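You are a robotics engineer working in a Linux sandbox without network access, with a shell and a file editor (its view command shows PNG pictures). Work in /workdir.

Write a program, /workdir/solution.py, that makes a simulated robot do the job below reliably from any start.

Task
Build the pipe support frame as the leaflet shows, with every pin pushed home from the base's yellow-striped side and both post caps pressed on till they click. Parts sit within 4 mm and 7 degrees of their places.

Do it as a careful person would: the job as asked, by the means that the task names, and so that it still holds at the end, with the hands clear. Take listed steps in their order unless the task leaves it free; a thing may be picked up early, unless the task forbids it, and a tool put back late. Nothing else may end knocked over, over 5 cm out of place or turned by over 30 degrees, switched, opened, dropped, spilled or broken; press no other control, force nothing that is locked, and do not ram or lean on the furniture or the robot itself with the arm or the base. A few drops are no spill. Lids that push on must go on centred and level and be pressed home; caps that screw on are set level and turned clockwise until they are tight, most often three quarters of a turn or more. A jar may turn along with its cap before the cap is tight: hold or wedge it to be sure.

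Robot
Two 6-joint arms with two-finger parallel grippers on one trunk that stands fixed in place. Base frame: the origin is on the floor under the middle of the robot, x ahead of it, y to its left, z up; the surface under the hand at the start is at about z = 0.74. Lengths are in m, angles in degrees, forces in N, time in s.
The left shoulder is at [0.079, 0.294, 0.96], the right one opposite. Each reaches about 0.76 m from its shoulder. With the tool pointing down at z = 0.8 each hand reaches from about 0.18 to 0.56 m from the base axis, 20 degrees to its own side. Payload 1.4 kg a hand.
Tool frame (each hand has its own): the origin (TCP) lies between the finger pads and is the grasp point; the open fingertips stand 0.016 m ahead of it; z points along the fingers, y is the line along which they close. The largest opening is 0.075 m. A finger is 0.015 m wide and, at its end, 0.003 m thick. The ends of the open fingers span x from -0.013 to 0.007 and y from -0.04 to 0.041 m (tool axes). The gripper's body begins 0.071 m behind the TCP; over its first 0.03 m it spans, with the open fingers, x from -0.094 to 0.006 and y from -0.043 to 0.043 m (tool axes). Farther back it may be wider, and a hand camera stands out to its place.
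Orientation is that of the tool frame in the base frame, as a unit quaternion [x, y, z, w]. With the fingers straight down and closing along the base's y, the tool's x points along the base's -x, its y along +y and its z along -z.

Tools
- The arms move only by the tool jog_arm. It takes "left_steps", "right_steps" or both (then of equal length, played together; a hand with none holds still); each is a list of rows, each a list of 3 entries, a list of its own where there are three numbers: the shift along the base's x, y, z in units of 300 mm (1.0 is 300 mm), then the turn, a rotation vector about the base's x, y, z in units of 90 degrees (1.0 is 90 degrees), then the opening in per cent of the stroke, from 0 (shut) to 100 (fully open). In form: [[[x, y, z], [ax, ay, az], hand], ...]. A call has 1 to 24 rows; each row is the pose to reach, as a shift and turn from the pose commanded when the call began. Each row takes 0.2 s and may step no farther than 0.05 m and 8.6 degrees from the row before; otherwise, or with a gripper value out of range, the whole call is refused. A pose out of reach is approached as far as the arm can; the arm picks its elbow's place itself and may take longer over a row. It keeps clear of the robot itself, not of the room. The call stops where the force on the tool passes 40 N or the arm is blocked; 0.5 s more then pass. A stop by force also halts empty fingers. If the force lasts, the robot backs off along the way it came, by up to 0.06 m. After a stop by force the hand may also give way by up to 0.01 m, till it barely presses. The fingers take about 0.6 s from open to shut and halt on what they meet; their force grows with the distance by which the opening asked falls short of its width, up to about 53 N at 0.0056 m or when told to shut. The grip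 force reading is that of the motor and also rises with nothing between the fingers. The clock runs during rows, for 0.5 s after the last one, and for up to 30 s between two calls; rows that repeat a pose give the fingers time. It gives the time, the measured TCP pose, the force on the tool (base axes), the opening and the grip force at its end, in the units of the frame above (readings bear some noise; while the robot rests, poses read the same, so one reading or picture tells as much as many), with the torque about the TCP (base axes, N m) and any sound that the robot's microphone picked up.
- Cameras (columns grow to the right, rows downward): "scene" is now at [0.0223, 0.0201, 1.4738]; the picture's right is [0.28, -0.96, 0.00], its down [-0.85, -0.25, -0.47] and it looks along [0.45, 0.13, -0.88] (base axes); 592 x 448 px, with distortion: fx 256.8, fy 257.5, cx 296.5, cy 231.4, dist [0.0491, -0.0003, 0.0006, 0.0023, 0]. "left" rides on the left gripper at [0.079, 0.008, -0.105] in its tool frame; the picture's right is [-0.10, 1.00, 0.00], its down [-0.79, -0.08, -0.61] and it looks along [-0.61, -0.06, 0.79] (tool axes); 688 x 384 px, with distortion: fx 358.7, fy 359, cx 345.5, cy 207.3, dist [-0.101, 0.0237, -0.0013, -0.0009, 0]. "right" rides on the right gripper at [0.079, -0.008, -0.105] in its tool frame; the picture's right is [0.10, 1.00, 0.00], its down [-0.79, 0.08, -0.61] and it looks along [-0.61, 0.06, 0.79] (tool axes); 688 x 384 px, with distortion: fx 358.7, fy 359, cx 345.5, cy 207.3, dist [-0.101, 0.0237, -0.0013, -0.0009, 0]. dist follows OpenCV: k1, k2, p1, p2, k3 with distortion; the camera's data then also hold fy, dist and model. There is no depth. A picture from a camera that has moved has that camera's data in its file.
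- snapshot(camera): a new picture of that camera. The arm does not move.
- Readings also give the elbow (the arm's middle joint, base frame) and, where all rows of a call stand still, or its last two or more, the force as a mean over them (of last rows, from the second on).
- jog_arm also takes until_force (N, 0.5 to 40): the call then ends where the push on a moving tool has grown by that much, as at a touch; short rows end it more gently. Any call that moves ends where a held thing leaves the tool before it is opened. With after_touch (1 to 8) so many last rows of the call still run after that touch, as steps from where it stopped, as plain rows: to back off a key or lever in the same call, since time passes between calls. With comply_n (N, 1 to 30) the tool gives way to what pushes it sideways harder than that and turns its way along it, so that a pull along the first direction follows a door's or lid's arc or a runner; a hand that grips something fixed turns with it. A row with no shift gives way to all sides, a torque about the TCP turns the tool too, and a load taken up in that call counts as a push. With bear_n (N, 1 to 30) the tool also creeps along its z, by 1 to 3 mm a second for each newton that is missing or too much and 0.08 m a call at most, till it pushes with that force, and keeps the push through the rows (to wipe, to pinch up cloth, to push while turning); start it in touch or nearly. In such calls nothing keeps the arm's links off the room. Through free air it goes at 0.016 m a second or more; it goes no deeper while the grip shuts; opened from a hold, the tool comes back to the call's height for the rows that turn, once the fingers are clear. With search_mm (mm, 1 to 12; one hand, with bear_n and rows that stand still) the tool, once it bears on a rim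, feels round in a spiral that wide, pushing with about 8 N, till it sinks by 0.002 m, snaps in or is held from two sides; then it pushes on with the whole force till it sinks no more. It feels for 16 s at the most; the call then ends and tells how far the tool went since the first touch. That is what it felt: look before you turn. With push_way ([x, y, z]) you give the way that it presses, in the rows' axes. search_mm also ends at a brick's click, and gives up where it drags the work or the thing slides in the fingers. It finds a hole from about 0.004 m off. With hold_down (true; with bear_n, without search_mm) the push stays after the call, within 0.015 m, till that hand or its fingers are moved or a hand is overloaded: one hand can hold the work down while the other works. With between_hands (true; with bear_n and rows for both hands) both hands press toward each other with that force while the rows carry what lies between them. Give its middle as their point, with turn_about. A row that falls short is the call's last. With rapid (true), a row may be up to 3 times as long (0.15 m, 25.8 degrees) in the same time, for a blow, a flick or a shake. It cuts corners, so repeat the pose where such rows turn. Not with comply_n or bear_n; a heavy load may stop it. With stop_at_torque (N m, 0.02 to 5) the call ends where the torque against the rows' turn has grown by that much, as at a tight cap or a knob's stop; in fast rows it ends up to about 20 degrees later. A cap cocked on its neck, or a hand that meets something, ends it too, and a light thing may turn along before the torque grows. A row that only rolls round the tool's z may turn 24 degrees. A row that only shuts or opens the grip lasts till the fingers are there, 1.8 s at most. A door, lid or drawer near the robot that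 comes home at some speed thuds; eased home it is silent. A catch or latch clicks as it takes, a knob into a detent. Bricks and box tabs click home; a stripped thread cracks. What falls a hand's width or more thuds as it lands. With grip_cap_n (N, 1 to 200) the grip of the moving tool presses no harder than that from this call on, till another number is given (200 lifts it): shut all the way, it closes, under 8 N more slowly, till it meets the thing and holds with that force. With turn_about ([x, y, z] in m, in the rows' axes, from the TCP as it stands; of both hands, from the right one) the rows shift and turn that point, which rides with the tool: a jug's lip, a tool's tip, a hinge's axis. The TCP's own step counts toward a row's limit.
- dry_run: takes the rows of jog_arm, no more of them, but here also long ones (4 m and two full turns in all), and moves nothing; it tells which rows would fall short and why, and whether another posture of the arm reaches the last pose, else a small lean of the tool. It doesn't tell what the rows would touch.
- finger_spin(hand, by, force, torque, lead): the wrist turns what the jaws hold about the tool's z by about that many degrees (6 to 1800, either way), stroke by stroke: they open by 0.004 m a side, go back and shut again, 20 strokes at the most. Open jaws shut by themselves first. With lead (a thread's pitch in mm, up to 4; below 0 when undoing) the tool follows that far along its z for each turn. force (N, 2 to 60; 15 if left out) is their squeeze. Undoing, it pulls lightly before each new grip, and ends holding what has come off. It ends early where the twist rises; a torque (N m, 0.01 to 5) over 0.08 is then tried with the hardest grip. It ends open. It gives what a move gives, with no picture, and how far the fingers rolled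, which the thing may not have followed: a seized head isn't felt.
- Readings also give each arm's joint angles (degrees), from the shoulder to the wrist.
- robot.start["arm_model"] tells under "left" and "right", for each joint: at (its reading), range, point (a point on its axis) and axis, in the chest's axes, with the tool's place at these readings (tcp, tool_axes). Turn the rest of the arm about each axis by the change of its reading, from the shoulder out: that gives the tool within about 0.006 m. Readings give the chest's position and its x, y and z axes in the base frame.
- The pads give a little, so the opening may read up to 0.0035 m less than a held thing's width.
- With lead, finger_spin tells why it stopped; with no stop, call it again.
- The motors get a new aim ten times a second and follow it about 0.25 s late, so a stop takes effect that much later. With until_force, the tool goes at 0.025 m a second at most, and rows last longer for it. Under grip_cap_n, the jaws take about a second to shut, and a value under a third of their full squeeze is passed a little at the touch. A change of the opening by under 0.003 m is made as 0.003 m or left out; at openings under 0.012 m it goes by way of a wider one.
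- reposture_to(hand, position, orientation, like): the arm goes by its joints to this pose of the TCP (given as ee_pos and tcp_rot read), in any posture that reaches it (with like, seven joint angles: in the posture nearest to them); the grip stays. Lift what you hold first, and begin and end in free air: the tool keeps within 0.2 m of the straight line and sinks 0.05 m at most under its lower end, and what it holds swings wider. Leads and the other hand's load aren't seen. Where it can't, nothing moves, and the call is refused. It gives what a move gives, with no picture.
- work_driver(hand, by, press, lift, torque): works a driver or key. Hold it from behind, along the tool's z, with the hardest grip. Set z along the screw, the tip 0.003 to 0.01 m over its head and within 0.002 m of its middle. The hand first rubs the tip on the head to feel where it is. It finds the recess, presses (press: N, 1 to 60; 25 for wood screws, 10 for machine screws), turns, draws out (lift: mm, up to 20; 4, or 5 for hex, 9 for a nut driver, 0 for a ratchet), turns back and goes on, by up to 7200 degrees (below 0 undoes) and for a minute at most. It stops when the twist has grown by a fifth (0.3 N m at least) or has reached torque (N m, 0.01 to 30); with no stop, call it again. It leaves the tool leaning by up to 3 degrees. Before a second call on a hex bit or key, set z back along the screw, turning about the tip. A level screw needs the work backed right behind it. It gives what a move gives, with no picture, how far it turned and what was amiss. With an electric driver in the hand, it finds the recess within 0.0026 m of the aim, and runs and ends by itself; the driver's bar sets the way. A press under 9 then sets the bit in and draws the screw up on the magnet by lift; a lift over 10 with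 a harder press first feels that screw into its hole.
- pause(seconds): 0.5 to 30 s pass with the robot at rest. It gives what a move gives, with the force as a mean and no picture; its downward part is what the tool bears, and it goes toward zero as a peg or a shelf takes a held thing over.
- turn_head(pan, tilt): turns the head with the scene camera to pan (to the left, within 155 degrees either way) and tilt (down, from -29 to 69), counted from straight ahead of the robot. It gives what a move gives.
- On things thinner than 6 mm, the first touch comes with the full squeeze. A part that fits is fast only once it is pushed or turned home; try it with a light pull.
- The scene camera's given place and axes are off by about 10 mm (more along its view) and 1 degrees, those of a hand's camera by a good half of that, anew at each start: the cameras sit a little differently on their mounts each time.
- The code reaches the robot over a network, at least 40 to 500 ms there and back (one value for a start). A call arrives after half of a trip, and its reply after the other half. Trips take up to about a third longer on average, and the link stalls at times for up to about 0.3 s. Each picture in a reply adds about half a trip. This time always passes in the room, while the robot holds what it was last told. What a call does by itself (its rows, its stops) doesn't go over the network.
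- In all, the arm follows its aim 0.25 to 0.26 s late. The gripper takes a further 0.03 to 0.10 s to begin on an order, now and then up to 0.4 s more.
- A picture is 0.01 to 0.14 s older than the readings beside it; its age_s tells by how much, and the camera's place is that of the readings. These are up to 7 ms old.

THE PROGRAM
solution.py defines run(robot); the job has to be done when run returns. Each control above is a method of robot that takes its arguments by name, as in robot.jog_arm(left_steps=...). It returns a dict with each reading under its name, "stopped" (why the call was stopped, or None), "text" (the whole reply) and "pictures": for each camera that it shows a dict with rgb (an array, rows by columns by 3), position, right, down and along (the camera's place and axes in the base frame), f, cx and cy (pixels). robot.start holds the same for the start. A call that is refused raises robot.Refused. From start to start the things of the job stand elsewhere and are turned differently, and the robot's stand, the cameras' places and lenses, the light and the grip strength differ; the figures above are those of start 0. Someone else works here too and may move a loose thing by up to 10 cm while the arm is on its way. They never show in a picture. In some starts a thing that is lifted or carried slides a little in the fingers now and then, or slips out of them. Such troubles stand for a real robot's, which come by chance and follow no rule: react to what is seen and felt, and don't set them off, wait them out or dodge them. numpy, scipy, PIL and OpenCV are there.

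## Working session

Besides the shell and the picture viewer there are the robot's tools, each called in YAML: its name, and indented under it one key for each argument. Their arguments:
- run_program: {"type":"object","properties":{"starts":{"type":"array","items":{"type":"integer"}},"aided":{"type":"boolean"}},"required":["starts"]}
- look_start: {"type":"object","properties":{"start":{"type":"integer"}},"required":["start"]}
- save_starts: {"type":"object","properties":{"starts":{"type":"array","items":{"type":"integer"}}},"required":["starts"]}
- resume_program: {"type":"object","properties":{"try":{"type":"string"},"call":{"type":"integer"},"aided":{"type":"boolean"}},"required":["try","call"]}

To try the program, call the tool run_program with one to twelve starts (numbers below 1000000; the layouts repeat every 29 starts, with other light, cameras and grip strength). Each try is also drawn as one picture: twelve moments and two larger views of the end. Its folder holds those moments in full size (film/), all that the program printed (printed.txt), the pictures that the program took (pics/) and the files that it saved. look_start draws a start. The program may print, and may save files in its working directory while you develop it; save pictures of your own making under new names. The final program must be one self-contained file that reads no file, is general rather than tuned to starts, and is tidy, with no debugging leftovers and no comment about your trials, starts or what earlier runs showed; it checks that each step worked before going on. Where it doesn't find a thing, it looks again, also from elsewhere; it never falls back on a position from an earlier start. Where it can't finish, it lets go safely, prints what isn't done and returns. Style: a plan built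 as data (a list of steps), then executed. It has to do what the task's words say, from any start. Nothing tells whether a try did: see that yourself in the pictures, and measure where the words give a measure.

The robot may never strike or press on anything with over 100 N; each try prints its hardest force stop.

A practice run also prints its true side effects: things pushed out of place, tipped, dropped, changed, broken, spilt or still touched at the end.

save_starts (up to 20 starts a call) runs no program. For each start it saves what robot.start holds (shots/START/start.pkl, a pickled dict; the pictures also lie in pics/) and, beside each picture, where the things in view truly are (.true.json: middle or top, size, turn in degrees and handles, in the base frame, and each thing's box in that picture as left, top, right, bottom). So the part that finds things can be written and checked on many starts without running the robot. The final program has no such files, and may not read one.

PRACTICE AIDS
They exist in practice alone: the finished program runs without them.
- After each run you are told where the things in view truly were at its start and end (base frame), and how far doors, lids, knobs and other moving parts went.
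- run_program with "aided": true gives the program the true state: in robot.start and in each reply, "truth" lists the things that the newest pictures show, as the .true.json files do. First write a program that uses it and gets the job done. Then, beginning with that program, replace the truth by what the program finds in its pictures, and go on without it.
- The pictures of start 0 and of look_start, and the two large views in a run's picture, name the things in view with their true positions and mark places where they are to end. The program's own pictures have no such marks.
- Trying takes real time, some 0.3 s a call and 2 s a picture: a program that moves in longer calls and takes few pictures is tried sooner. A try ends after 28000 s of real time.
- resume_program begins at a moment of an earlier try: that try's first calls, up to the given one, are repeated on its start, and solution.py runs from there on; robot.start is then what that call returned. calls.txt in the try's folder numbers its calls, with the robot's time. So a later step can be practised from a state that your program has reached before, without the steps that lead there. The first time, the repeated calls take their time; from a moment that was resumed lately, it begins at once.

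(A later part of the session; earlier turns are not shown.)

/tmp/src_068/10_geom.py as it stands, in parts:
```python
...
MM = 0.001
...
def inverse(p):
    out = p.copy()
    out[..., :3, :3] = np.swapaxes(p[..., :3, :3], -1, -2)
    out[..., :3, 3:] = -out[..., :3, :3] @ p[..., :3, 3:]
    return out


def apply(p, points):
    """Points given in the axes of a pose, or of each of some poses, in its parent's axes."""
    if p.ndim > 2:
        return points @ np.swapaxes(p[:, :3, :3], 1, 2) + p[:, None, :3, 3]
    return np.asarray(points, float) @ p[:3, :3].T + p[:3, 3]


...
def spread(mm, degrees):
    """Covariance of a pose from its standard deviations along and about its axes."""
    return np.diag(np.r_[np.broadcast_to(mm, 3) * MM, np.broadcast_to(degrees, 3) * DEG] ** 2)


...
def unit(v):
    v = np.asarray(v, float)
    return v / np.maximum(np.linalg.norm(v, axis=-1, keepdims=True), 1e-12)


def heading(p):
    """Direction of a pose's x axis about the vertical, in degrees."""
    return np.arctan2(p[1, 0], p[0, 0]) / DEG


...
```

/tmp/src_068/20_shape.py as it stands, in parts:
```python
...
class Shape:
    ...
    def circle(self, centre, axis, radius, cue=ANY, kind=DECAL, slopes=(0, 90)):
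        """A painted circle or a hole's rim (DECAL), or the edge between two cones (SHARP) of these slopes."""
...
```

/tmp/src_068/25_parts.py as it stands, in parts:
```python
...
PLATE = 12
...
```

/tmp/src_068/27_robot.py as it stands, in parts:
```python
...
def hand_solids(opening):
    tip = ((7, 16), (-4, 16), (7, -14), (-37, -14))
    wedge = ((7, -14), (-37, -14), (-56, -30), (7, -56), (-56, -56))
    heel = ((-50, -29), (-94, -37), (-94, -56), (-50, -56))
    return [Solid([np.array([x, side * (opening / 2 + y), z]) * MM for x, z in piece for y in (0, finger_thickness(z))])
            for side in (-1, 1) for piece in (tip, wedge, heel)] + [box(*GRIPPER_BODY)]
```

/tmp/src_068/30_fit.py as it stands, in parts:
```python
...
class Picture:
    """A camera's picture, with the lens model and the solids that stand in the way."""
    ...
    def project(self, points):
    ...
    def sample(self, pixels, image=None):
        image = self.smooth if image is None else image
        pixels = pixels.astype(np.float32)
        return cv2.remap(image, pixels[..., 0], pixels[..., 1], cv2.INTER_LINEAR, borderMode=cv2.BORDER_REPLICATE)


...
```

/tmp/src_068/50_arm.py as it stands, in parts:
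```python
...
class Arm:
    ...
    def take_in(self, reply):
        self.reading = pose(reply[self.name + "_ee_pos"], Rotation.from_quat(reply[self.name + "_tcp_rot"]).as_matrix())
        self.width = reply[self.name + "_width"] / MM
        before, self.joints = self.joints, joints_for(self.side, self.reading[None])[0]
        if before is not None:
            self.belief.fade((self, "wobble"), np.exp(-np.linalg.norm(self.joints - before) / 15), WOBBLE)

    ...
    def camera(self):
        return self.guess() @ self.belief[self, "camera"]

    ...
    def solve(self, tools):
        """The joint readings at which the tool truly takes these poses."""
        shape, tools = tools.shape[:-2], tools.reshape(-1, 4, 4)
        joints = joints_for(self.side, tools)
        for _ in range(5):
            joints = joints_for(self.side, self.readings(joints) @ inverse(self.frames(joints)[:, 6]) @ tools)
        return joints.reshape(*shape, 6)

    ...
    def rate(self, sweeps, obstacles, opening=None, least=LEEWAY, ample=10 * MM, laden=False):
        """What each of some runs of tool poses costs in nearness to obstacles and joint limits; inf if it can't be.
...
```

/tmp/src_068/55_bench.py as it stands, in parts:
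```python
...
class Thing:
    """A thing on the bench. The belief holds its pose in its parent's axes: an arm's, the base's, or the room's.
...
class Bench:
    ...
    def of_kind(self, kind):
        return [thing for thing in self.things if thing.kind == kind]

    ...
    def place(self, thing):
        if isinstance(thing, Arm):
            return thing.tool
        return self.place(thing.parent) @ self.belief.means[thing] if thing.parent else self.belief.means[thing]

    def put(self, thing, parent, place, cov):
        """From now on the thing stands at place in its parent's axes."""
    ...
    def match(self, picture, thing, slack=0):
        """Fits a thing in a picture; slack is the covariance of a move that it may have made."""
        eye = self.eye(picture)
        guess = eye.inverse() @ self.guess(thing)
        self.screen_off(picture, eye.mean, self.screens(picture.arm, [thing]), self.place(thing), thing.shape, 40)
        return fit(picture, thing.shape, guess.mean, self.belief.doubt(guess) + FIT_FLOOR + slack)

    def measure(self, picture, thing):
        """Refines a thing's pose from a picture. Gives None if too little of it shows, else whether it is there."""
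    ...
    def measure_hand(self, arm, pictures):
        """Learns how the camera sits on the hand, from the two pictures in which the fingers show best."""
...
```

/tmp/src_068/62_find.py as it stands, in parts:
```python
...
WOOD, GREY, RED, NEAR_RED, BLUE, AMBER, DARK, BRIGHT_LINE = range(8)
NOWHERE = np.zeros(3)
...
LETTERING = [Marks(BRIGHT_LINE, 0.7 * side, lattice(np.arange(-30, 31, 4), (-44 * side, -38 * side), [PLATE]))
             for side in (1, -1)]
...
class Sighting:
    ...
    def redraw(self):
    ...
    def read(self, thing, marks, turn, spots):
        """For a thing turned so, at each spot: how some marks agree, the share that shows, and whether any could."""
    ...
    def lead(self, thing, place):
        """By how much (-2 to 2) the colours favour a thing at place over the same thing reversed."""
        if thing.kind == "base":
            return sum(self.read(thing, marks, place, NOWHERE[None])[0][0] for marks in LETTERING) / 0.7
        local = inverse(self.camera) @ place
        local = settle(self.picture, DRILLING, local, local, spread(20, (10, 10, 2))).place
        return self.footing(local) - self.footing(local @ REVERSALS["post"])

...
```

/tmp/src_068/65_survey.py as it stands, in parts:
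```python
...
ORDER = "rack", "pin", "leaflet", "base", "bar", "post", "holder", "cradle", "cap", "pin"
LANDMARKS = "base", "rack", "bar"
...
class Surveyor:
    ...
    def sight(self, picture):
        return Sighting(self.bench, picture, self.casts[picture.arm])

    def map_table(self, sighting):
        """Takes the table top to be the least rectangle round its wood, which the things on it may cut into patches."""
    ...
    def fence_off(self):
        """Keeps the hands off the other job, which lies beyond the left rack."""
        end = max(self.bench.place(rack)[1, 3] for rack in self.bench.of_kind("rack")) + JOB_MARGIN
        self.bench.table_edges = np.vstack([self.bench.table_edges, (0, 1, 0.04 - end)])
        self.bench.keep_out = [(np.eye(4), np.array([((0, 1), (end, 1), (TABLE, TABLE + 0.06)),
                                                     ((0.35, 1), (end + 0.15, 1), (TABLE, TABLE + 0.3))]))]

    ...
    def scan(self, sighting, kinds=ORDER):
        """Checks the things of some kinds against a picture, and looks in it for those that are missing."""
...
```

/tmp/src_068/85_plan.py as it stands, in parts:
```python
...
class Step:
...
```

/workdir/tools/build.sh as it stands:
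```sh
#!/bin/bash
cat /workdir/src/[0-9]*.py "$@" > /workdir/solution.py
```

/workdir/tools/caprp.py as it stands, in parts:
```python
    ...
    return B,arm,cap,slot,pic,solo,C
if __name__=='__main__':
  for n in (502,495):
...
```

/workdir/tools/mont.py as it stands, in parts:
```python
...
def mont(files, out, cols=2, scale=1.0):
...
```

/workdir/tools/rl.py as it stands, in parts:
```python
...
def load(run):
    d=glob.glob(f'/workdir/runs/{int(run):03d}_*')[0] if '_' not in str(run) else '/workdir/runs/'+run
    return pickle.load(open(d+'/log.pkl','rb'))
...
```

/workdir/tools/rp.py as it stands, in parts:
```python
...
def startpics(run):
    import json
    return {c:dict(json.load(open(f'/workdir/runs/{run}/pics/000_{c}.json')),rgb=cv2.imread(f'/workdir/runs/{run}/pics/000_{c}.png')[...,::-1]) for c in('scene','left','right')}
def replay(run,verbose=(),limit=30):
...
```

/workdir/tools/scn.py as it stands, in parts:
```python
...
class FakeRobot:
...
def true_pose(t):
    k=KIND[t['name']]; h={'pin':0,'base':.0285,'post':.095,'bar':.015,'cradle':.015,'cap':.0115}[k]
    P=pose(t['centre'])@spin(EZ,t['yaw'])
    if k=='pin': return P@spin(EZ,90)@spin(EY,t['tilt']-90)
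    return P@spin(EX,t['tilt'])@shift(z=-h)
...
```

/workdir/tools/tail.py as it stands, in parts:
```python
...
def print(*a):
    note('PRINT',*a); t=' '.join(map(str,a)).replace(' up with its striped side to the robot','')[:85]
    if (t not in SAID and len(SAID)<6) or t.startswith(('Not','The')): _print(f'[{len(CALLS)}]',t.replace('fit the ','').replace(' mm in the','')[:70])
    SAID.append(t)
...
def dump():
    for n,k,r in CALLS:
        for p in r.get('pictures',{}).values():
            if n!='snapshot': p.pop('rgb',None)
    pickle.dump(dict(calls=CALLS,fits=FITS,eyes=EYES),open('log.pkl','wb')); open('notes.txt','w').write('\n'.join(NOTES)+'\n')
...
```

View /workdir/view/a.png

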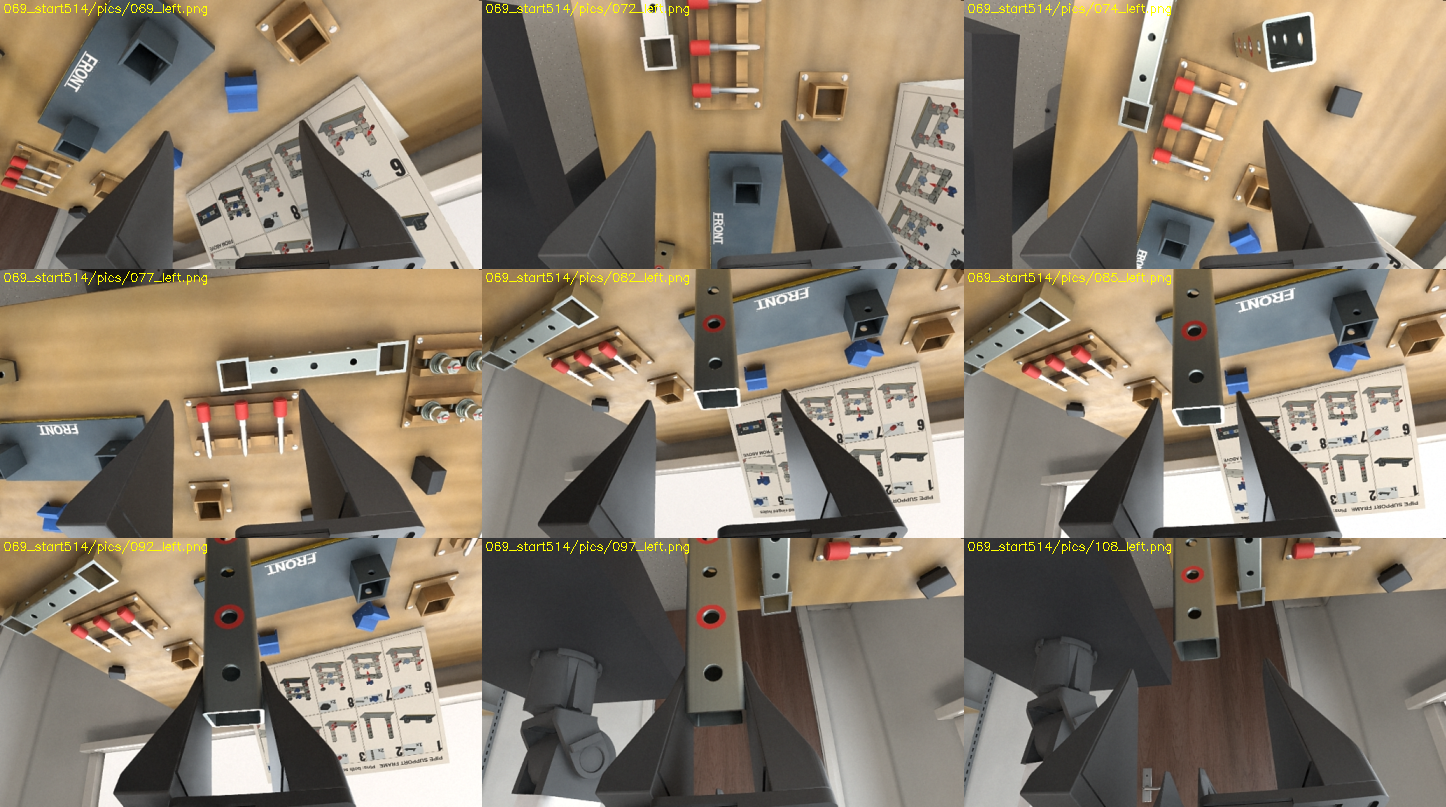

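```bash
cd /workdir; cat tools/svonly.py; cat tools/n; sed -n 140,200p src/75_base.py; sed -n 222,240p src/78_build.py; tools/dv tools/svonly.py
```

```text
_plan=make_plan
def make_plan(b,s): return _plan(b,s)[:3]+[Step('report',lambda:report(b.bench),()),Step('park',b.let_go,())]
#!/bin/bash
# tools/n RUNDIR from to [all]
if [ -z "$4" ]; then grep -v "   fit " /workdir/runs/$1/notes.txt; else cat /workdir/runs/$1/notes.txt; fi | awk -F'[][]' -v a=$2 -v b=$3 '($2>=a && $2<=b)' | cut -c1-170
            arm.set_grip(0, touching=True)
            if abs(arm.width - 2 * SOCKET_HALF) > 5:
                raise Setback("the fingers miss the base's socket")
        path = haul.path.copy()
        fade = np.linspace(1, 0, len(path))[:, None] * step_between(path[0], bench.place(base))
        path = np.array([nudge(step, off) for step, off in zip(path, fade)])
        try:
            self.lead(haul, np.array([step for a, b in zip(path, path[1:]) for step in line_between(a, b, 5, 2.1)]))
            aim = path[-1]
            for _ in range(4):
                miss = step_between(flat_pose(*self.felt(haul)), path[-1]) * [1, 1, 0, 0, 0, 1]
                if np.linalg.norm(miss[:3]) < 3 * MM and abs(miss[5]) < 1.5 * DEG:
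                    break
                aim, before = nudge(aim, 0.8 * miss), aim
                self.lead(haul, line_between(before, aim, 4, 2))
        finally:
            bench.put(base, None, flat_pose(*self.felt(haul)), spread((4, 4, 0.2), (0.05, 0.05, 2)))
            for arm in haul.holds:
                arm.retreat = shift(z=0.035) @ arm.tool
                arm.swing(arm.joints, touching=True, rows=3)
        for arm in haul.holds:
            arm.set_grip(SOCKET_OPENING)
            arm.back_out()
        for arm in haul.holds:
            arm.set_grip(STROKE)
            bench.look(arm, base, NUDGED / 9)

    def find_again(self, arm):
        before = self.bench.place(self.base)
        if not self.bench.look(arm, self.base, NUDGED / 4) or gap(before, self.bench.place(self.base))[0] > 0.02:
            self.base.credit = 0
            raise Setback("the base isn't where it was")
            point = apply(self.bench.place(arm.load), np.array(fitting.noses[np.argmax(doubts)]) * MM)
            later = arm.bodies(arm.solve(self.tool_for(arm, slot, twin, 0)))
            view = self.bench.best_view(helper, point, [arm.load, *self.leaders(slot)], self.misfits(arm, slot), later)
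            if view is None:
                break
            helper.reopen(STROKE)
            helper.travel(view)
            steady, more = self.watch(eyes, arm, slot)
            seen |= more
        if False in seen and True not in seen:
            self.base.credit = 0
            raise Setback("the frame isn't where it was")

    def feed(self, arm, slot):
        """Slides the load in, and tries a little aside or aslant where it is held up; gives how far short it stays.

        A load that has jammed and doesn't come back out is left where it is, to be pressed home.
        """
        fitting, way = FITTINGS[slot.kind], self.way(slot)
```

run_program:
  starts: [514]

```text
start 514: the program ran to its end; ended at 0 s after 0 calls; force stops 0; side effects: none; picture: runs/070_start514/film.png
truly, at the start (base frame, m): frame base middle [0.414, 0.093, 0.768], turned -91.0 degrees; frame post middle [0.416, 0.507, 0.835], turned -59.0 degrees; frame pin middle [0.388, 0.432, 0.763], turned -90.0 degrees; frame pin middle [0.388, 0.38, 0.763], turned -90.0 degrees; frame pin middle [0.388, 0.328, 0.763], turned -90.0 degrees; frame crossbar middle [0.29, 0.387, 0.755], turned -88.0 degrees; pipe cradle middle [0.535, 0.214, 0.755], turned -40.0 degrees; frame post middle [0.275, 0.04, 0.835], turned -105.0 degrees; frame pin middle [0.388, -0.168, 0.763], turned -90.0 degrees; frame pin middle [0.388, -0.22, 0.763], turned -90.0 degrees; frame pin middle [0.388, -0.272, 0.763], turned -90.0 degrees; frame crossbar middle [0.289, -0.245, 0.755], turned -84.0 degrees; pipe cradle middle [0.546, 0.02, 0.755], turned 173.0 degrees; post cap middle [0.569, 0.484, 0.751], turned 7.0 degrees; post cap middle [0.519, -0.34, 0.751], turned 50.0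 degrees; leaflet middle [0.741, 0.134, 0.873], turned -85.0 degrees
truly, at the end (base frame, m): frame base middle [0.414, 0.093, 0.768], turned -91.0 degrees; frame post middle [0.416, 0.507, 0.835], turned -59.0 degrees; frame pin middle [0.388, 0.432, 0.763], turned -90.0 degrees; frame pin middle [0.388, 0.38, 0.763], turned -90.0 degrees; frame pin middle [0.388, 0.328, 0.763], turned -90.0 degrees; frame crossbar middle [0.29, 0.387, 0.755], turned -88.0 degrees; pipe cradle middle [0.535, 0.214, 0.755], turned -40.0 degrees; frame post middle [0.275, 0.04, 0.835], turned -105.0 degrees; frame pin middle [0.388, -0.168, 0.763], turned -90.0 degrees; frame pin middle [0.388, -0.22, 0.763], turned -90.0 degrees; frame pin middle [0.388, -0.272, 0.763], turned -90.0 degrees; frame crossbar middle [0.289, -0.245, 0.755], turned -84.0 degrees; pipe cradle middle [0.546, 0.02, 0.755], turned 173.0 degrees; post cap middle [0.569, 0.484, 0.751], turned 7.0 degrees; post cap middle [0.519, -0.34, 0.751], turned 50.0 degrees; leaflet middle [0.741, 0.134, 0.873], turned -85.0 degrees
eturn _plan(b,s)[:3]+[Step('report',lambda:report(b.bench),()),Step('park',b.let_go,())]
                               ~~~~~^^^^^
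  File "solution.py", line 3361, in make_plan
    p=_plan(b,s); return p[:3]+[Step('report',lambda:report(b.bench),())]+p[3:]
  File "solution.py", line 3361, in make_plan
    p=_plan(b,s); return p[:3]+[Step('report',lambda:report(b.bench),())]+p[3:]
  File "solution.py", line 3361, in make_plan
    p=_plan(b,s); return p[:3]+[Step('report',lambda:report(b.bench),())]+p[3:]
  [Previous line repeated 991 more times]
RecursionError: maximum recursion depth exceeded

cpu 0 calls 0
```

```bash
cd /workdir; cat > tools/svonly.py <<'E'
_plan2=make_plan
def make_plan(b,s): return _plan2(b,s)[:4]+[Step('park',b.let_go,())]
E
tools/dv tools/svonly.py
```

```text
(no output)
```

run_program:
  starts: [514]

```text
start 514: the program ran to its end; ended at 222 s after 72 calls; force stops 0; side effects: none; picture: runs/071_start514/film.png
truly, at the start (base frame, m): frame base middle [0.414, 0.093, 0.768], turned -91.0 degrees; frame post middle [0.416, 0.507, 0.835], turned -59.0 degrees; frame pin middle [0.388, 0.432, 0.763], turned -90.0 degrees; frame pin middle [0.388, 0.38, 0.763], turned -90.0 degrees; frame pin middle [0.388, 0.328, 0.763], turned -90.0 degrees; frame crossbar middle [0.29, 0.387, 0.755], turned -88.0 degrees; pipe cradle middle [0.535, 0.214, 0.755], turned -40.0 degrees; frame post middle [0.275, 0.04, 0.835], turned -105.0 degrees; frame pin middle [0.388, -0.168, 0.763], turned -90.0 degrees; frame pin middle [0.388, -0.22, 0.763], turned -90.0 degrees; frame pin middle [0.388, -0.272, 0.763], turned -90.0 degrees; frame crossbar middle [0.289, -0.245, 0.755], turned -84.0 degrees; pipe cradle middle [0.546, 0.02, 0.755], turned 173.0 degrees; post cap middle [0.569, 0.484, 0.751], turned 7.0 degrees; post cap middle [0.519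, -0.34, 0.751], turned 50.0 degrees; leaflet middle [0.741, 0.134, 0.873], turned -85.0 degrees
truly, at the end (base frame, m): frame base middle [0.414, 0.093, 0.768], turned -91.0 degrees; frame post middle [0.416, 0.507, 0.835], turned -59.0 degrees; frame pin middle [0.388, 0.432, 0.763], turned -90.0 degrees; frame pin middle [0.388, 0.38, 0.763], turned -90.0 degrees; frame pin middle [0.388, 0.328, 0.763], turned -90.0 degrees; frame crossbar middle [0.29, 0.387, 0.755], turned -88.0 degrees; pipe cradle middle [0.535, 0.214, 0.755], turned -40.0 degrees; frame post middle [0.275, 0.04, 0.835], turned -105.0 degrees; frame pin middle [0.388, -0.168, 0.763], turned -90.0 degrees; frame pin middle [0.388, -0.22, 0.763], turned -90.0 degrees; frame pin middle [0.388, -0.272, 0.763], turned -90.0 degrees; frame crossbar middle [0.289, -0.245, 0.755], turned -84.0 degrees; pipe cradle middle [0.546, 0.02, 0.755], turned 173.0 degrees; post cap middle [0.569, 0.484, 0.751], turned 7.0 degrees; post cap middle [0.519, -0.34, 0.751], turned 50.0 degrees; lock bolt middle [0.312, 0.644, 0.772], turned -90.0 degrees
[72] The frame is built.
cpu 74 calls 72
```

```bash
cd /workdir; tools/build.sh; R=$(ls runs | tail -1); echo $R; grep -n "base\|peer" runs/$R/notes.txt | cut -c1-220 | head -70
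```

```text
071_start514
10:[6]   search 6 base new FOUND c0 [0.408, 0.096, 0.74] y-95 t0 n574 sup 0.67 sur 2 col 0.89 sh 1.00 ok | [0.408, 0.104, 0.74] y-90 t0 n575 sup 0.67 sur 2 col 0.89 sh 1.00 ok
22:[8]    fit 8 left base  n540 sup 0.86 sur 3.1 fr 7.2 [19.4 14.   8.8  0.9 -2.5  1.2]
24:[10]    fit 10 left base  n323 sup 0.78 sur 2.8 fr 3.5 [-7.   8.8 -0.4  0.6  1.3  0.1]
30:[13]    fit 13 left base  n431 sup 0.88 sur 3.2 fr 0.0 [-1.2  2.2 -0.4 -0.2 -0.2  0. ]
34:[17]    fit 17 left base  n445 sup 0.80 sur 5.9 fr 0.7 [-0.4 -4.4 -0.9 -0.2 -0.1 -0. ]
40:[20]    fit 20 left base  n125 sup 0.88 sur 10.1 fr 0.4 [ 2.2  0.1 -1.1 -0.1  0.2 -0. ]
43:[23]    fit 23 left base  n442 sup 0.81 sur 1.3 fr 0.9 [-0.4 -0.7  0.8  0.   0.  -0.1]
48:[26]    fit 26 right base  n454 sup 0.87 sur 1.0 fr 7.2 [-13.3  -2.2   6.8  -0.3   1.5   1.2]
51:[28]    fit 28 right base  n508 sup 0.83 sur 4.7 fr 3.2 [ 5.7 -6.1 -2.3  0.6 -0.6  0.2]
58:[31]    fit 31 right base  n17 sup 0.92 sur 6.2 fr 0.4 FEW [ 0.5 -2.1 -1.7  0.1 -0.2  0.1]
61:[34]    fit 34 right base  n310 sup 0.83 sur 5.5 fr 0.6 [-3.3 -0.6 -1.7  0.1  0.1  0.1]
66:[36]    fit 36 right base  n223 sup 0.83 sur 2.4 fr 0.0 [ 0.1  0.3 -0.6 -0.2  0.1 -0.1]
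70:[42]    fit 42 right base  n408 sup 0.91 sur 7.5 fr 0.3 [-0.5  0.2  2.1 -0.2  0.2 -0.2]
75:[42] peer_at post [0.274, 0.045, 0.74]
81:[45] peer_at base [0.413, 0.096, 0.74]
86:[49]   search 49 base old FOUND c0 [0.416, 0.104, 0.74] y-90 t0 n509 sup 0.85 sur 3 col 0.54 sh 0.99 ok | [0.432, 0.104, 0.74] y-90 t0 n509 sup 0.85 sur 12 col 0.54 sh 0.99 ok
88:[49] peer_at pin [0.387, -0.167, 0.763]
97:[51] peer_at base [0.413, 0.096, 0.74]
103:[54]   search 54 base old FOUND c1 [0.416, 0.096, 0.74] y-90 t0 n521 sup 0.83 sur 1 col 0.72 sh 0.97 ok | [0.408, 0.088, 0.74] y-95 t0 n521 sup 0.83 sur 3 col 0.72 sh 0.97 ok
105:[54] peer_at cap [0.518, -0.343, 0.74]
110:[57] peer_at holder [0.523, 0.318, 0.74]
119:[61]    fit 61 left base  n427 sup 0.85 sur 9.5 fr 0.0 [-0.3 -2.1 -0.2 -0.   0.  -0.2]
125:[61] peer_at pin [0.391, 0.384, 0.763]
129:[63]    fit 63 left base  n158 sup 0.86 sur 2.2 fr 0.0 [-0.3 -0.6 -0.6  0.  -0.  -0. ]
133:[63] peer_at bar [0.29, 0.389, 0.74]
139:[65]    fit 65 left base  n360 sup 0.88 sur 1.9 fr 0.0 [-0.   0.7 -0.3 -0.  -0.1 -0. ]
145:[65] peer_at cap [0.573, 0.489, 0.74]
```

```bash
cd /workdir; head -100 runs/069_start514/calls.txt | cut -c1-110; ls runs/071_start514/pics | grep png | sort -n | tr '\n' ' '; head -30 runs/071_start514/calls.txt | cut -c1-110
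```

```text
1 1.3 s jog_arm
2 5.0 s jog_arm
3 6.3 s jog_arm
4 11.0 s jog_arm
5 12.3 s turn_head
6 12.5 s snapshot
7 33.3 s jog_arm
8 33.5 s snapshot
9 38.4 s jog_arm
10 38.6 s snapshot
11 44.1 s jog_arm
12 45.6 s jog_arm
13 45.9 s snapshot
14 51.3 s jog_arm
15 51.6 s snapshot
16 54.8 s jog_arm
17 57.5 s jog_arm
18 60.7 s jog_arm
19 60.9 s snapshot
20 62.7 s jog_arm
21 67.2 s jog_arm
22 69.3 s jog_arm
23 69.5 s snapshot
24 74.9 s jog_arm
25 80.0 s jog_arm
26 80.2 s snapshot
27 83.4 s jog_arm
28 83.6 s snapshot
29 89.0 s jog_arm
30 91.1 s jog_arm
31 91.3 s snapshot
32 93.6 s jog_arm
33 95.8 s jog_arm
34 98.2 s jog_arm
35 98.4 s snapshot
36 103.2 s jog_arm
37 103.4 s snapshot
38 107.4 s jog_arm
39 107.6 s snapshot
40 112.3 s jog_arm
41 112.6 s snapshot
42 118.0 s jog_arm
43 118.2 s snapshot
44 124.9 s jog_arm
45 125.1 s snapshot
46 131.4 s jog_arm
47 131.6 s snapshot
48 143.1 s jog_arm
49 144.2 s jog_arm
50 148.3 s jog_arm
51 148.5 s snapshot
52 154.4 s jog_arm
53 154.6 s snapshot
54 157.0 s jog_arm
55 157.2 s snapshot
56 167.0 s jog_arm
57 167.2 s snapshot
58 177.1 s jog_arm
59 178.8 s jog_arm
60 180.6 s jog_arm
61 180.8 s snapshot
62 182.0 s jog_arm
63 183.3 s jog_arm
64 183.5 s snapshot
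65 185.3 s jog_arm
66 186.6 s jog_arm
67 188.3 s jog_arm
68 189.8 s jog_arm
69 191.7 s jog_arm
70 191.9 s snapshot
71 194.1 s jog_arm
72 197.1 s jog_arm
73 199.1 s jog_arm
74 199.3 s snapshot
75 200.7 s jog_arm
76 201.6 s jog_arm
77 202.5 s jog_arm
78 203.3 s jog_arm
79 204.2 s jog_arm
80 205.2 s jog_arm
81 206.9 s jog_arm
82 208.8 s jog_arm
83 210.5 s jog_arm
84 210.7 s snapshot
85 214.3 s jog_arm
86 217.0 s jog_arm
87 219.5 s jog_arm
88 219.7 s snapshot
89 221.5 s jog_arm
90 222.8 s jog_arm
91 223.0 s snapshot
92 224.7 s jog_arm
93 226.2 s jog_arm
94 227.9 s jog_arm
95 229.4 s jog_arm
96 231.3 s jog_arm
97 231.5 s snapshot
98 234.4 s jog_arm
99 234.6 s snapshot
100 236.0 s jog_arm
000_left.png 000_right.png 000_scene.png 008_scene.png 011_left.png 014_left.png 018_left.png 023_left.png 027_left.png 031_left.png 036_right.png 038_right.png 042_right.png 046_right.png 049_right.png 056_right.png 060_right.png 065_right.png 068_right.png 072_right.png 076_right.png 081_left.png 083_left.png 086_left.png 091_left.png 1 1.3 s jog_arm
2 5.0 s jog_arm
3 6.2 s jog_arm
4 11.2 s jog_arm
5 12.5 s turn_head
6 12.7 s snapshot
7 31.6 s jog_arm
8 31.8 s snapshot
9 36.8 s jog_arm
10 37.0 s snapshot
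11 42.5 s jog_arm
12 44.0 s jog_arm
13 44.2 s snapshot
14 46.6 s jog_arm
15 48.9 s jog_arm
16 50.7 s jog_arm
17 50.9 s snapshot
18 56.2 s jog_arm
19 58.1 s jog_arm
20 58.3 s snapshot
21 62.6 s jog_arm
22 64.5 s jog_arm
23 64.6 s snapshot
24 70.1 s jog_arm
25 75.2 s jog_arm
26 75.4 s snapshot
27 78.8 s jog_arm
28 79.0 s snapshot
29 84.5 s jog_arm
30 86.8 s jog_arm
```

```bash
cd /workdir; cat tools/dev.py | head -20; ls shots | tr '\n' ' ' | cut -c1-600; cat runs/069_start514/pics/011_left.json; grep -n "def take_in" -A16 src/50_arm.py
```

```text
import glob,sys,os
sys.path.insert(0,'/workdir/tools')
import lg, kin
from mont import mont
for _f in sorted(glob.glob('/workdir/src/[0-8]*.py')): exec(compile(open(_f).read(),_f,'exec'))
np.set_printoptions(precision=2,suppress=True,linewidth=170)
def tpose(t):
    z={'frame pin':t['centre'][2]}.get(t['name'],t['foot_top_z'][0])
    return pose((*t['centre'][:2],z),EZ*t['yaw']*DEG)
def draw(pic,items,scale=3,crop=True,pad=25,size=None,flip=True):
    im=cv2.resize(pic.rgb[:,:,::-1],None,fx=scale,fy=scale,interpolation=cv2.INTER_CUBIC)
    im=(255*(im/255.)**0.8).astype(np.uint8); allp=[]
    for k,(shape,place) in enumerate(items):
        o=Outline(pic,shape,place); allp.append(o.pixels)
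        for p in o.pixels: cv2.circle(im,tuple(int(round(v)) for v in ((p+.5)*scale-.5)*8),8 if scale>=2 else 4,[(0,255,0),(255,0,255),(0,255,255),(255,255,0)][k%4],-1,cv2.LINE_AA,3)
    A=np.vstack(allp) if allp else []
    if crop and len(A):
        lo=np.maximum(A.min(0)-pad,0)*scale; hi=(A.max(0)+pad)*scale
        im=im[int(lo[1]):int(hi[1]),int(lo[0]):int(hi[0])]
    if size: 
0 1 10 1000 1001 1002 1003 1004 1005 1006 1007 1008 1009 1010 1011 1012 1013 1014 1015 1016 1017 1018 1019 1020 1021 1022 1023 1024 1025 1026 1027 1028 1029 1030 1031 1032 1033 1034 1035 1036 1037 1038 1039 1040 1041 1042 1043 1044 1045 1046 1047 1048 1049 1050 1051 1052 1053 1054 1055 1056 1057 1058 11 12 13 14 15 16 17 18 19 2 20 21 22 23 24 25 251 26 27 28 3 4 495 5 502 6 7 8 9 
{"position": [0.248, 0.2805, 1.0218], "right": [0.7858, 0.6179, 0.0267], "down": [0.3573, -0.4886, 0.796], "along": [0.5049, -0.6159, -0.6048], "f": 358.7, "cx": 345.5, "cy": 207.3, "fy": 359.0, "dist": [-0.101, 0.0237, -0.0013, -0.0009, 0], "model": "radial", "age_s": 0.048}40:    def take_in(self, reply):
41-        self.reading = pose(reply[self.name + "_ee_pos"], Rotation.from_quat(reply[self.name + "_tcp_rot"]).as_matrix())
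42-        self.width = reply[self.name + "_width"] / MM
43-        before, self.joints = self.joints, joints_for(self.side, self.reading[None])[0]
44-        if before is not None:
45-            self.belief.fade((self, "wobble"), np.exp(-np.linalg.norm(self.joints - before) / 15), WOBBLE)
46-
47-    def guess(self):
48-        """The tool's pose."""
49-        guess = self.belief.fixed(np.eye(4))
50-        for joint, angle in enumerate(self.joints - REST):
51-            guess = guess @ self.links[joint] @ self.belief[self, joint] @ spin(EZ, angle)
52-        return guess @ self.belief[self, "wobble"] @ self.links[6]
53-
54-    def camera(self):
55-        return self.guess() @ self.belief[self, "camera"]
56-
```

save_starts:
  starts: [514]

```text
shots/514: start.pkl, pics/000_scene.true.json, pics/000_right.true.json, pics/000_left.true.json
```

```bash
cd /workdir; cat > tools/svrp.py <<'E'
# replays a run's survey pictures offline: svrp.py RUNDIR START last_calibration_picture last_picture
from scn import *
import os
def replay(run,n,ncal=12,upto=99,log=True):
    b=Bench(FakeRobot(n)); S=Surveyor(b); D=f'/workdir/runs/{run}/pics/'
    mount={a:inverse(a.reading)@b.lenses[a.name].given for a in b.arms}
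    F={int(os.path.basename(f).split('_')[0]):f[:-4] for f in glob.glob(D+'*.png')}; ids=sorted(i for i in F if i>0)
    def pic(i):
        a=None if F[i].endswith('scene') else b.arms[F[i].endswith('right')]
        p=Picture(dict(json.load(open(F[i]+'.json')),rgb=cv2.imread(F[i]+'.png')[...,::-1]),a); p.id=i
        for o in b.arms: o.joints=o.command=o.solve(o.parking)
        if a:
            r=p.given@inverse(mount[a]); a.take_in({a.name+'_ee_pos':r[:3,3],a.name+'_tcp_rot':Rotation.from_matrix(r[:3,:3]).as_quat(),a.name+'_width':.075}); a.command=a.joints
        b.lenses[a.name if a else 'scene']=p; return p
    _a=S.appraise
    def appraise(s,t,lie,place):
        r=_a(s,t,lie,place)
        if log and t.kind=='base' and r:
            P=s.camera@r.found.place; print('     ',s.picture.id,P[:2,3].round(3)*1000,f'yaw {heading(P):.0f} sup {r.found.support:.2f} n{r.found.points} rate {np.round(s.rate(t,P),2)} lead {s.lead(t,P):.2f} worth {r.worth:.2f} sure {r.sure}')
        return r
    S.appraise=appraise
    def show(i):
        for t in b.of_kind('base'): print(i,'base',b.place(t)[:2,3]*1000,round(heading(b.place(t))),'credit',t.credit)
    s=S.sight(pic(ids[0])); S.map_table(s); S.scan(s,['rack']); S.fence_off(); S.scan(s); show(ids[0])
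    P={a:[] for a in b.arms}
    for k,i in enumerate(ids[1:1+ncal]):
        p=pic(i); P[p.arm].append(p)
        for t in sorted(b.things,key=lambda t:t.kind!='base'):
            if t.kind in LANDMARKS: b.measure(p,t)
        if k%6==5: b.measure_hand(p.arm,P[p.arm])
    show('cal')
    for i in ids[1+ncal:]:
        if i>upto: break
        p=pic(i)
        for t in b.things:
            if t.credit>0 and t.kind!='leaflet': b.measure(p,t)
        S.scan(S.sight(p),[k for k in ORDER if k!='leaflet']); show(i)
    return b,S,pic,ids
if __name__=='__main__': replay(sys.argv[1],int(sys.argv[2]),12,int(sys.argv[3]))
E
tools/py tools/svrp.py 069_start514 514 77
```

```text
      8 [400. 100.] yaw -91 sup 0.67 n574 rate [0.9 1. ] lead 1.84 worth 1.41 sure False
      8 [399. 100.] yaw 89 sup 0.78 n514 rate [0.5 1. ] lead -1.84 worth 0.93 sure False
      8 [400. 100.] yaw -91 sup 0.67 n575 rate [0.9 1. ] lead 1.84 worth 1.39 sure False
      8 [399. 100.] yaw 89 sup 0.78 n514 rate [0.5 1. ] lead -1.84 worth 0.91 sure False
      8 [400. 100.] yaw -91 sup 0.67 n575 rate [0.9 1. ] lead 1.84 worth 1.41 sure False
      8 [399. 100.] yaw 89 sup 0.78 n514 rate [0.5 1. ] lead -1.84 worth 0.92 sure False
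      8 [400. 100.] yaw -91 sup 0.67 n575 rate [0.9 1. ] lead 1.83 worth 1.40 sure False
      8 [399. 100.] yaw 89 sup 0.78 n514 rate [0.5 1. ] lead -1.84 worth 0.91 sure False
      8 [400. 100.] yaw -91 sup 0.67 n575 rate [0.9 1. ] lead 1.84 worth 1.32 sure False
      8 [399. 100.] yaw 89 sup 0.78 n514 rate [0.5 1. ] lead -1.84 worth 0.84 sure False
      8 [400. 100.] yaw -91 sup 0.67 n575 rate [0.9 1. ] lead 1.84 worth 1.41 sure False
      8 [400. 100.] yaw 89 sup 0.78 n514 rate [0.5 1. ] lead -1.84 worth 0.92 sure False
8 base [402.2  98.7] -91 credit 0
cal base [410.   97.8] -91 credit 0
56 base [410.1  97.7] -91 credit 0
58 base [410.5  97.5] -91 credit 0
61 base [410.5  97.4] -91 credit 0
      63 [410.  95.] yaw 89 sup 0.83 n369 rate [0.7 0.9] lead 0.76 worth 1.37 sure True
      63 [410.  95.] yaw -91 sup 0.83 n439 rate [0.5 0.9] lead -0.76 worth 1.12 sure False
      63 [410.  95.] yaw 89 sup 0.83 n369 rate [0.7 0.9] lead 0.76 worth 1.39 sure True
      63 [410.  96.] yaw -91 sup 0.83 n439 rate [0.5 0.9] lead -0.76 worth 1.13 sure False
      63 [410.  95.] yaw 89 sup 0.83 n369 rate [0.7 0.9] lead 0.76 worth 1.40 sure True
      63 [410.  95.] yaw -91 sup 0.83 n439 rate [0.5 0.9] lead -0.76 worth 1.15 sure False
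      63 [407.  96.] yaw 91 sup 0.70 n318 rate [0.7 0.9] lead 0.91 worth 1.24 sure True
      63 [407.  96.] yaw -89 sup 0.59 n387 rate [0.4 0.9] lead -0.91 worth 0.83 sure False
63 base [409.3  96.3] 89 credit 1
69 base [411.3  95.3] 89 credit 1
72 base [411.6  95. ] 89 credit 1
74 base [411.5  95. ] 89 credit 1
77 base [411.7  95.2] 89 credit 1
```

```bash
cd /workdir; cat > /tmp/v.py <<'E'
import sys; sys.path.insert(0,'/workdir/tools')
from svrp import *
b,S,pic,ids=replay('069_start514',514,12,61,log=False)
p=pic(63); s=S.sight(p); base=b.of_kind('base')[0]; b.measure(p,base); s.redraw(); P=b.place(base)
im=p.rgb[...,::-1].copy(); m=cv2.cvtColor(((s.maps[BRIGHT_LINE]+1)*127).astype(np.uint8),cv2.COLOR_GRAY2BGR)
for marks,c in zip(LETTERING,((0,255,0),(0,0,255))):
    print(s.read(base,marks,P,NOWHERE[None]))
    for q in p.project(apply(inverse(s.camera)@P,marks.points)):
        cv2.circle(m,tuple(int(v) for v in q),1,c,-1)
cv2.imwrite('/workdir/view/a.png',np.hstack([im,m]))
E
tools/py /tmp/v.py | tail -2
```

```text
(array([0.2]), array([1.]), array([ True]))
(array([-0.7]), array([1.]), array([ True]))
```

View /workdir/view/a.png

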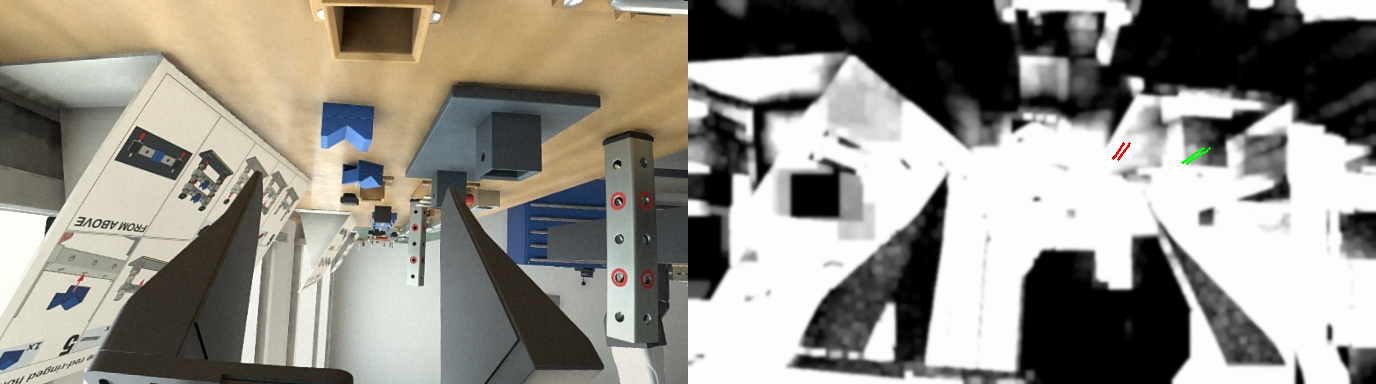

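```bash
cd /workdir; for d in runs/*; do n=$(ls $d/pics 2>/dev/null | wc -l); [ $n -gt 60 ] && echo -n "${d#runs/} "; done; echo; cat > tools/sided.py <<'E'
# collects survey pictures of the base with its fitted pose (true way round) -> /tmp/sided_K.pkl
from scn import *
import os
def base_truth(l):
    for f in glob.glob(f'/workdir/shots/{l}/pics/*.true.json'):
        J=json.load(open(f)); J=J if isinstance(J,list) else J.get('things',J)
        for t in J:
            if t['name']=='frame base': return true_pose(t)
def collect(d):
    n=int(d.split('start')[-1]); l=n%29; T=base_truth(l); b=Bench(FakeRobot(l)); out=[]
    mount={a:inverse(a.reading)@b.lenses[a.name].given for a in b.arms}
    F={int(os.path.basename(f).split('_')[0]):f[:-4] for f in glob.glob(d+'/pics/*.png')}; ids=sorted(i for i in F if i>0)[:26]
    base=b.put(Thing('base'),None,T,spread((1,1,.2),(.05,.05,.5))); miss=0
    for i in ids:
        a=None if F[i].endswith('scene') else b.arms[F[i].endswith('right')]
        p=Picture(dict(json.load(open(F[i]+'.json')),rgb=cv2.imread(F[i]+'.png')[...,::-1]),a)
        for o in b.arms: o.joints=o.command=o.solve(o.parking)
        if a:
            r=p.given@inverse(mount[a]); a.take_in({a.name+'_ee_pos':r[:3,3],a.name+'_tcp_rot':Rotation.from_matrix(r[:3,:3]).as_quat(),a.name+'_width':.075})
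        ok=b.measure(p,base)
        if ok:
            f=b.match(p,base); out.append((F[i],a and a.name,f.place,p.blockers[:1] if a else [],f.support,f.points))
    return out
if __name__=='__main__':
    k=int(sys.argv[1]); D=[d for d in sorted(glob.glob('/workdir/runs/0[56]*')) if len(glob.glob(d+'/pics/*.png'))>40][k::2]; R=[]
    for d in D:
        try: R+=collect(d)
        except Exception as e: print(d,repr(e))
    pickle.dump([(a,b_,c,[(x[0],) for x in bl],s,n) for a,b_,c,bl,s,n in R],open(f'/tmp/sided_{k}.pkl','wb')); print(len(D),len(R))
E
(time tools/py tools/sided.py 0) 2>&1 & tools/py tools/sided.py 1; wait
```

```text
005_start8 006_start26 006_start37 006_start8 043_start373 044_start373 045_start378 045_start379 045_start380 045_start381 045_start382 045_start383 045_start384 045_start385 054_start438 057_start444 057_start445 057_start446 057_start447 057_start448 057_start449 057_start450 057_start451 057_start452 057_start453 057_start454 057_start455 058_start456 058_start457 058_start458 058_start459 058_start460 058_start461 058_start462 058_start463 058_start464 058_start465 058_start466 058_start467 059_start457 059_start468 059_start469 059_start470 059_start471 059_start472 059_start473 059_start474 059_start475 059_start476 059_start477 059_start478 060_start475 061_start479 061_start480 061_start481 061_start482 061_start483 061_start484 061_start485 061_start486 061_start487 061_start488 061_start489 061_start490 062_start491 062_start492 062_start493 062_start494 062_start495 062_start496 062_start497 062_start498 062_start499 062_start500 062_start501 062_start502 063_start501 068_start495 068_start501 068_start502 069_start503 069_start504 069_start505 069_start506 069_start507 069_start508 069_start509 069_start510 069_start511 069_start512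 069_start513 069_start514 
38 801

real	1m21.570s
user	1m16.623s
sys	0m1.045s
38 808
```

```bash
cd /workdir; cat > tools/sidev.py <<'E'
from scn import *
R=sum((pickle.load(open(f'/tmp/sided_{k}.pkl','rb')) for k in (0,1)),[])
def get(r):
    p=Picture(dict(json.load(open(r[0]+'.json')),rgb=cv2.imread(r[0]+'.png')[...,::-1]),r[1])
    p.blockers=[(x[0],hand_solids(75),1.2*MM) for x in r[3]]; return p
def flat(p,local,pts): return p.sample(p.project(apply(local,pts*MM)))[...,::-1].clip(0,255).astype(np.uint8)
def strip(r,k=2):
    p=get(r); X,Y=np.meshgrid(np.arange(-70,70,1/k),np.arange(55,-55,-1/k)); top=flat(p,r[2],np.dstack([X,Y,0*X+PLATE]))
    X,Z=np.meshgrid(np.arange(-70,70,1/k),np.arange(14,-2,-1/k)); side=flat(p,r[2],np.dstack([X,0*X-55.3,Z]))
    im=np.vstack([top,0*top[:2],side]); eye=inverse(r[2])[:3,3]
    cv2.putText(im,r[0].split('start')[1].replace('pics/','')+f' el{np.degrees(np.arcsin(unit(eye)[2])):.0f}',(3,12),0,.4,(0,255,255),1); return im
if __name__=='__main__':
    rng=np.random.default_rng(0); mont([strip(R[i]) for i in rng.permutation(len(R))[:20]],'/workdir/view/a.png',5); print(PLATE)
E
tools/py tools/sidev.py
```

```text
12
```

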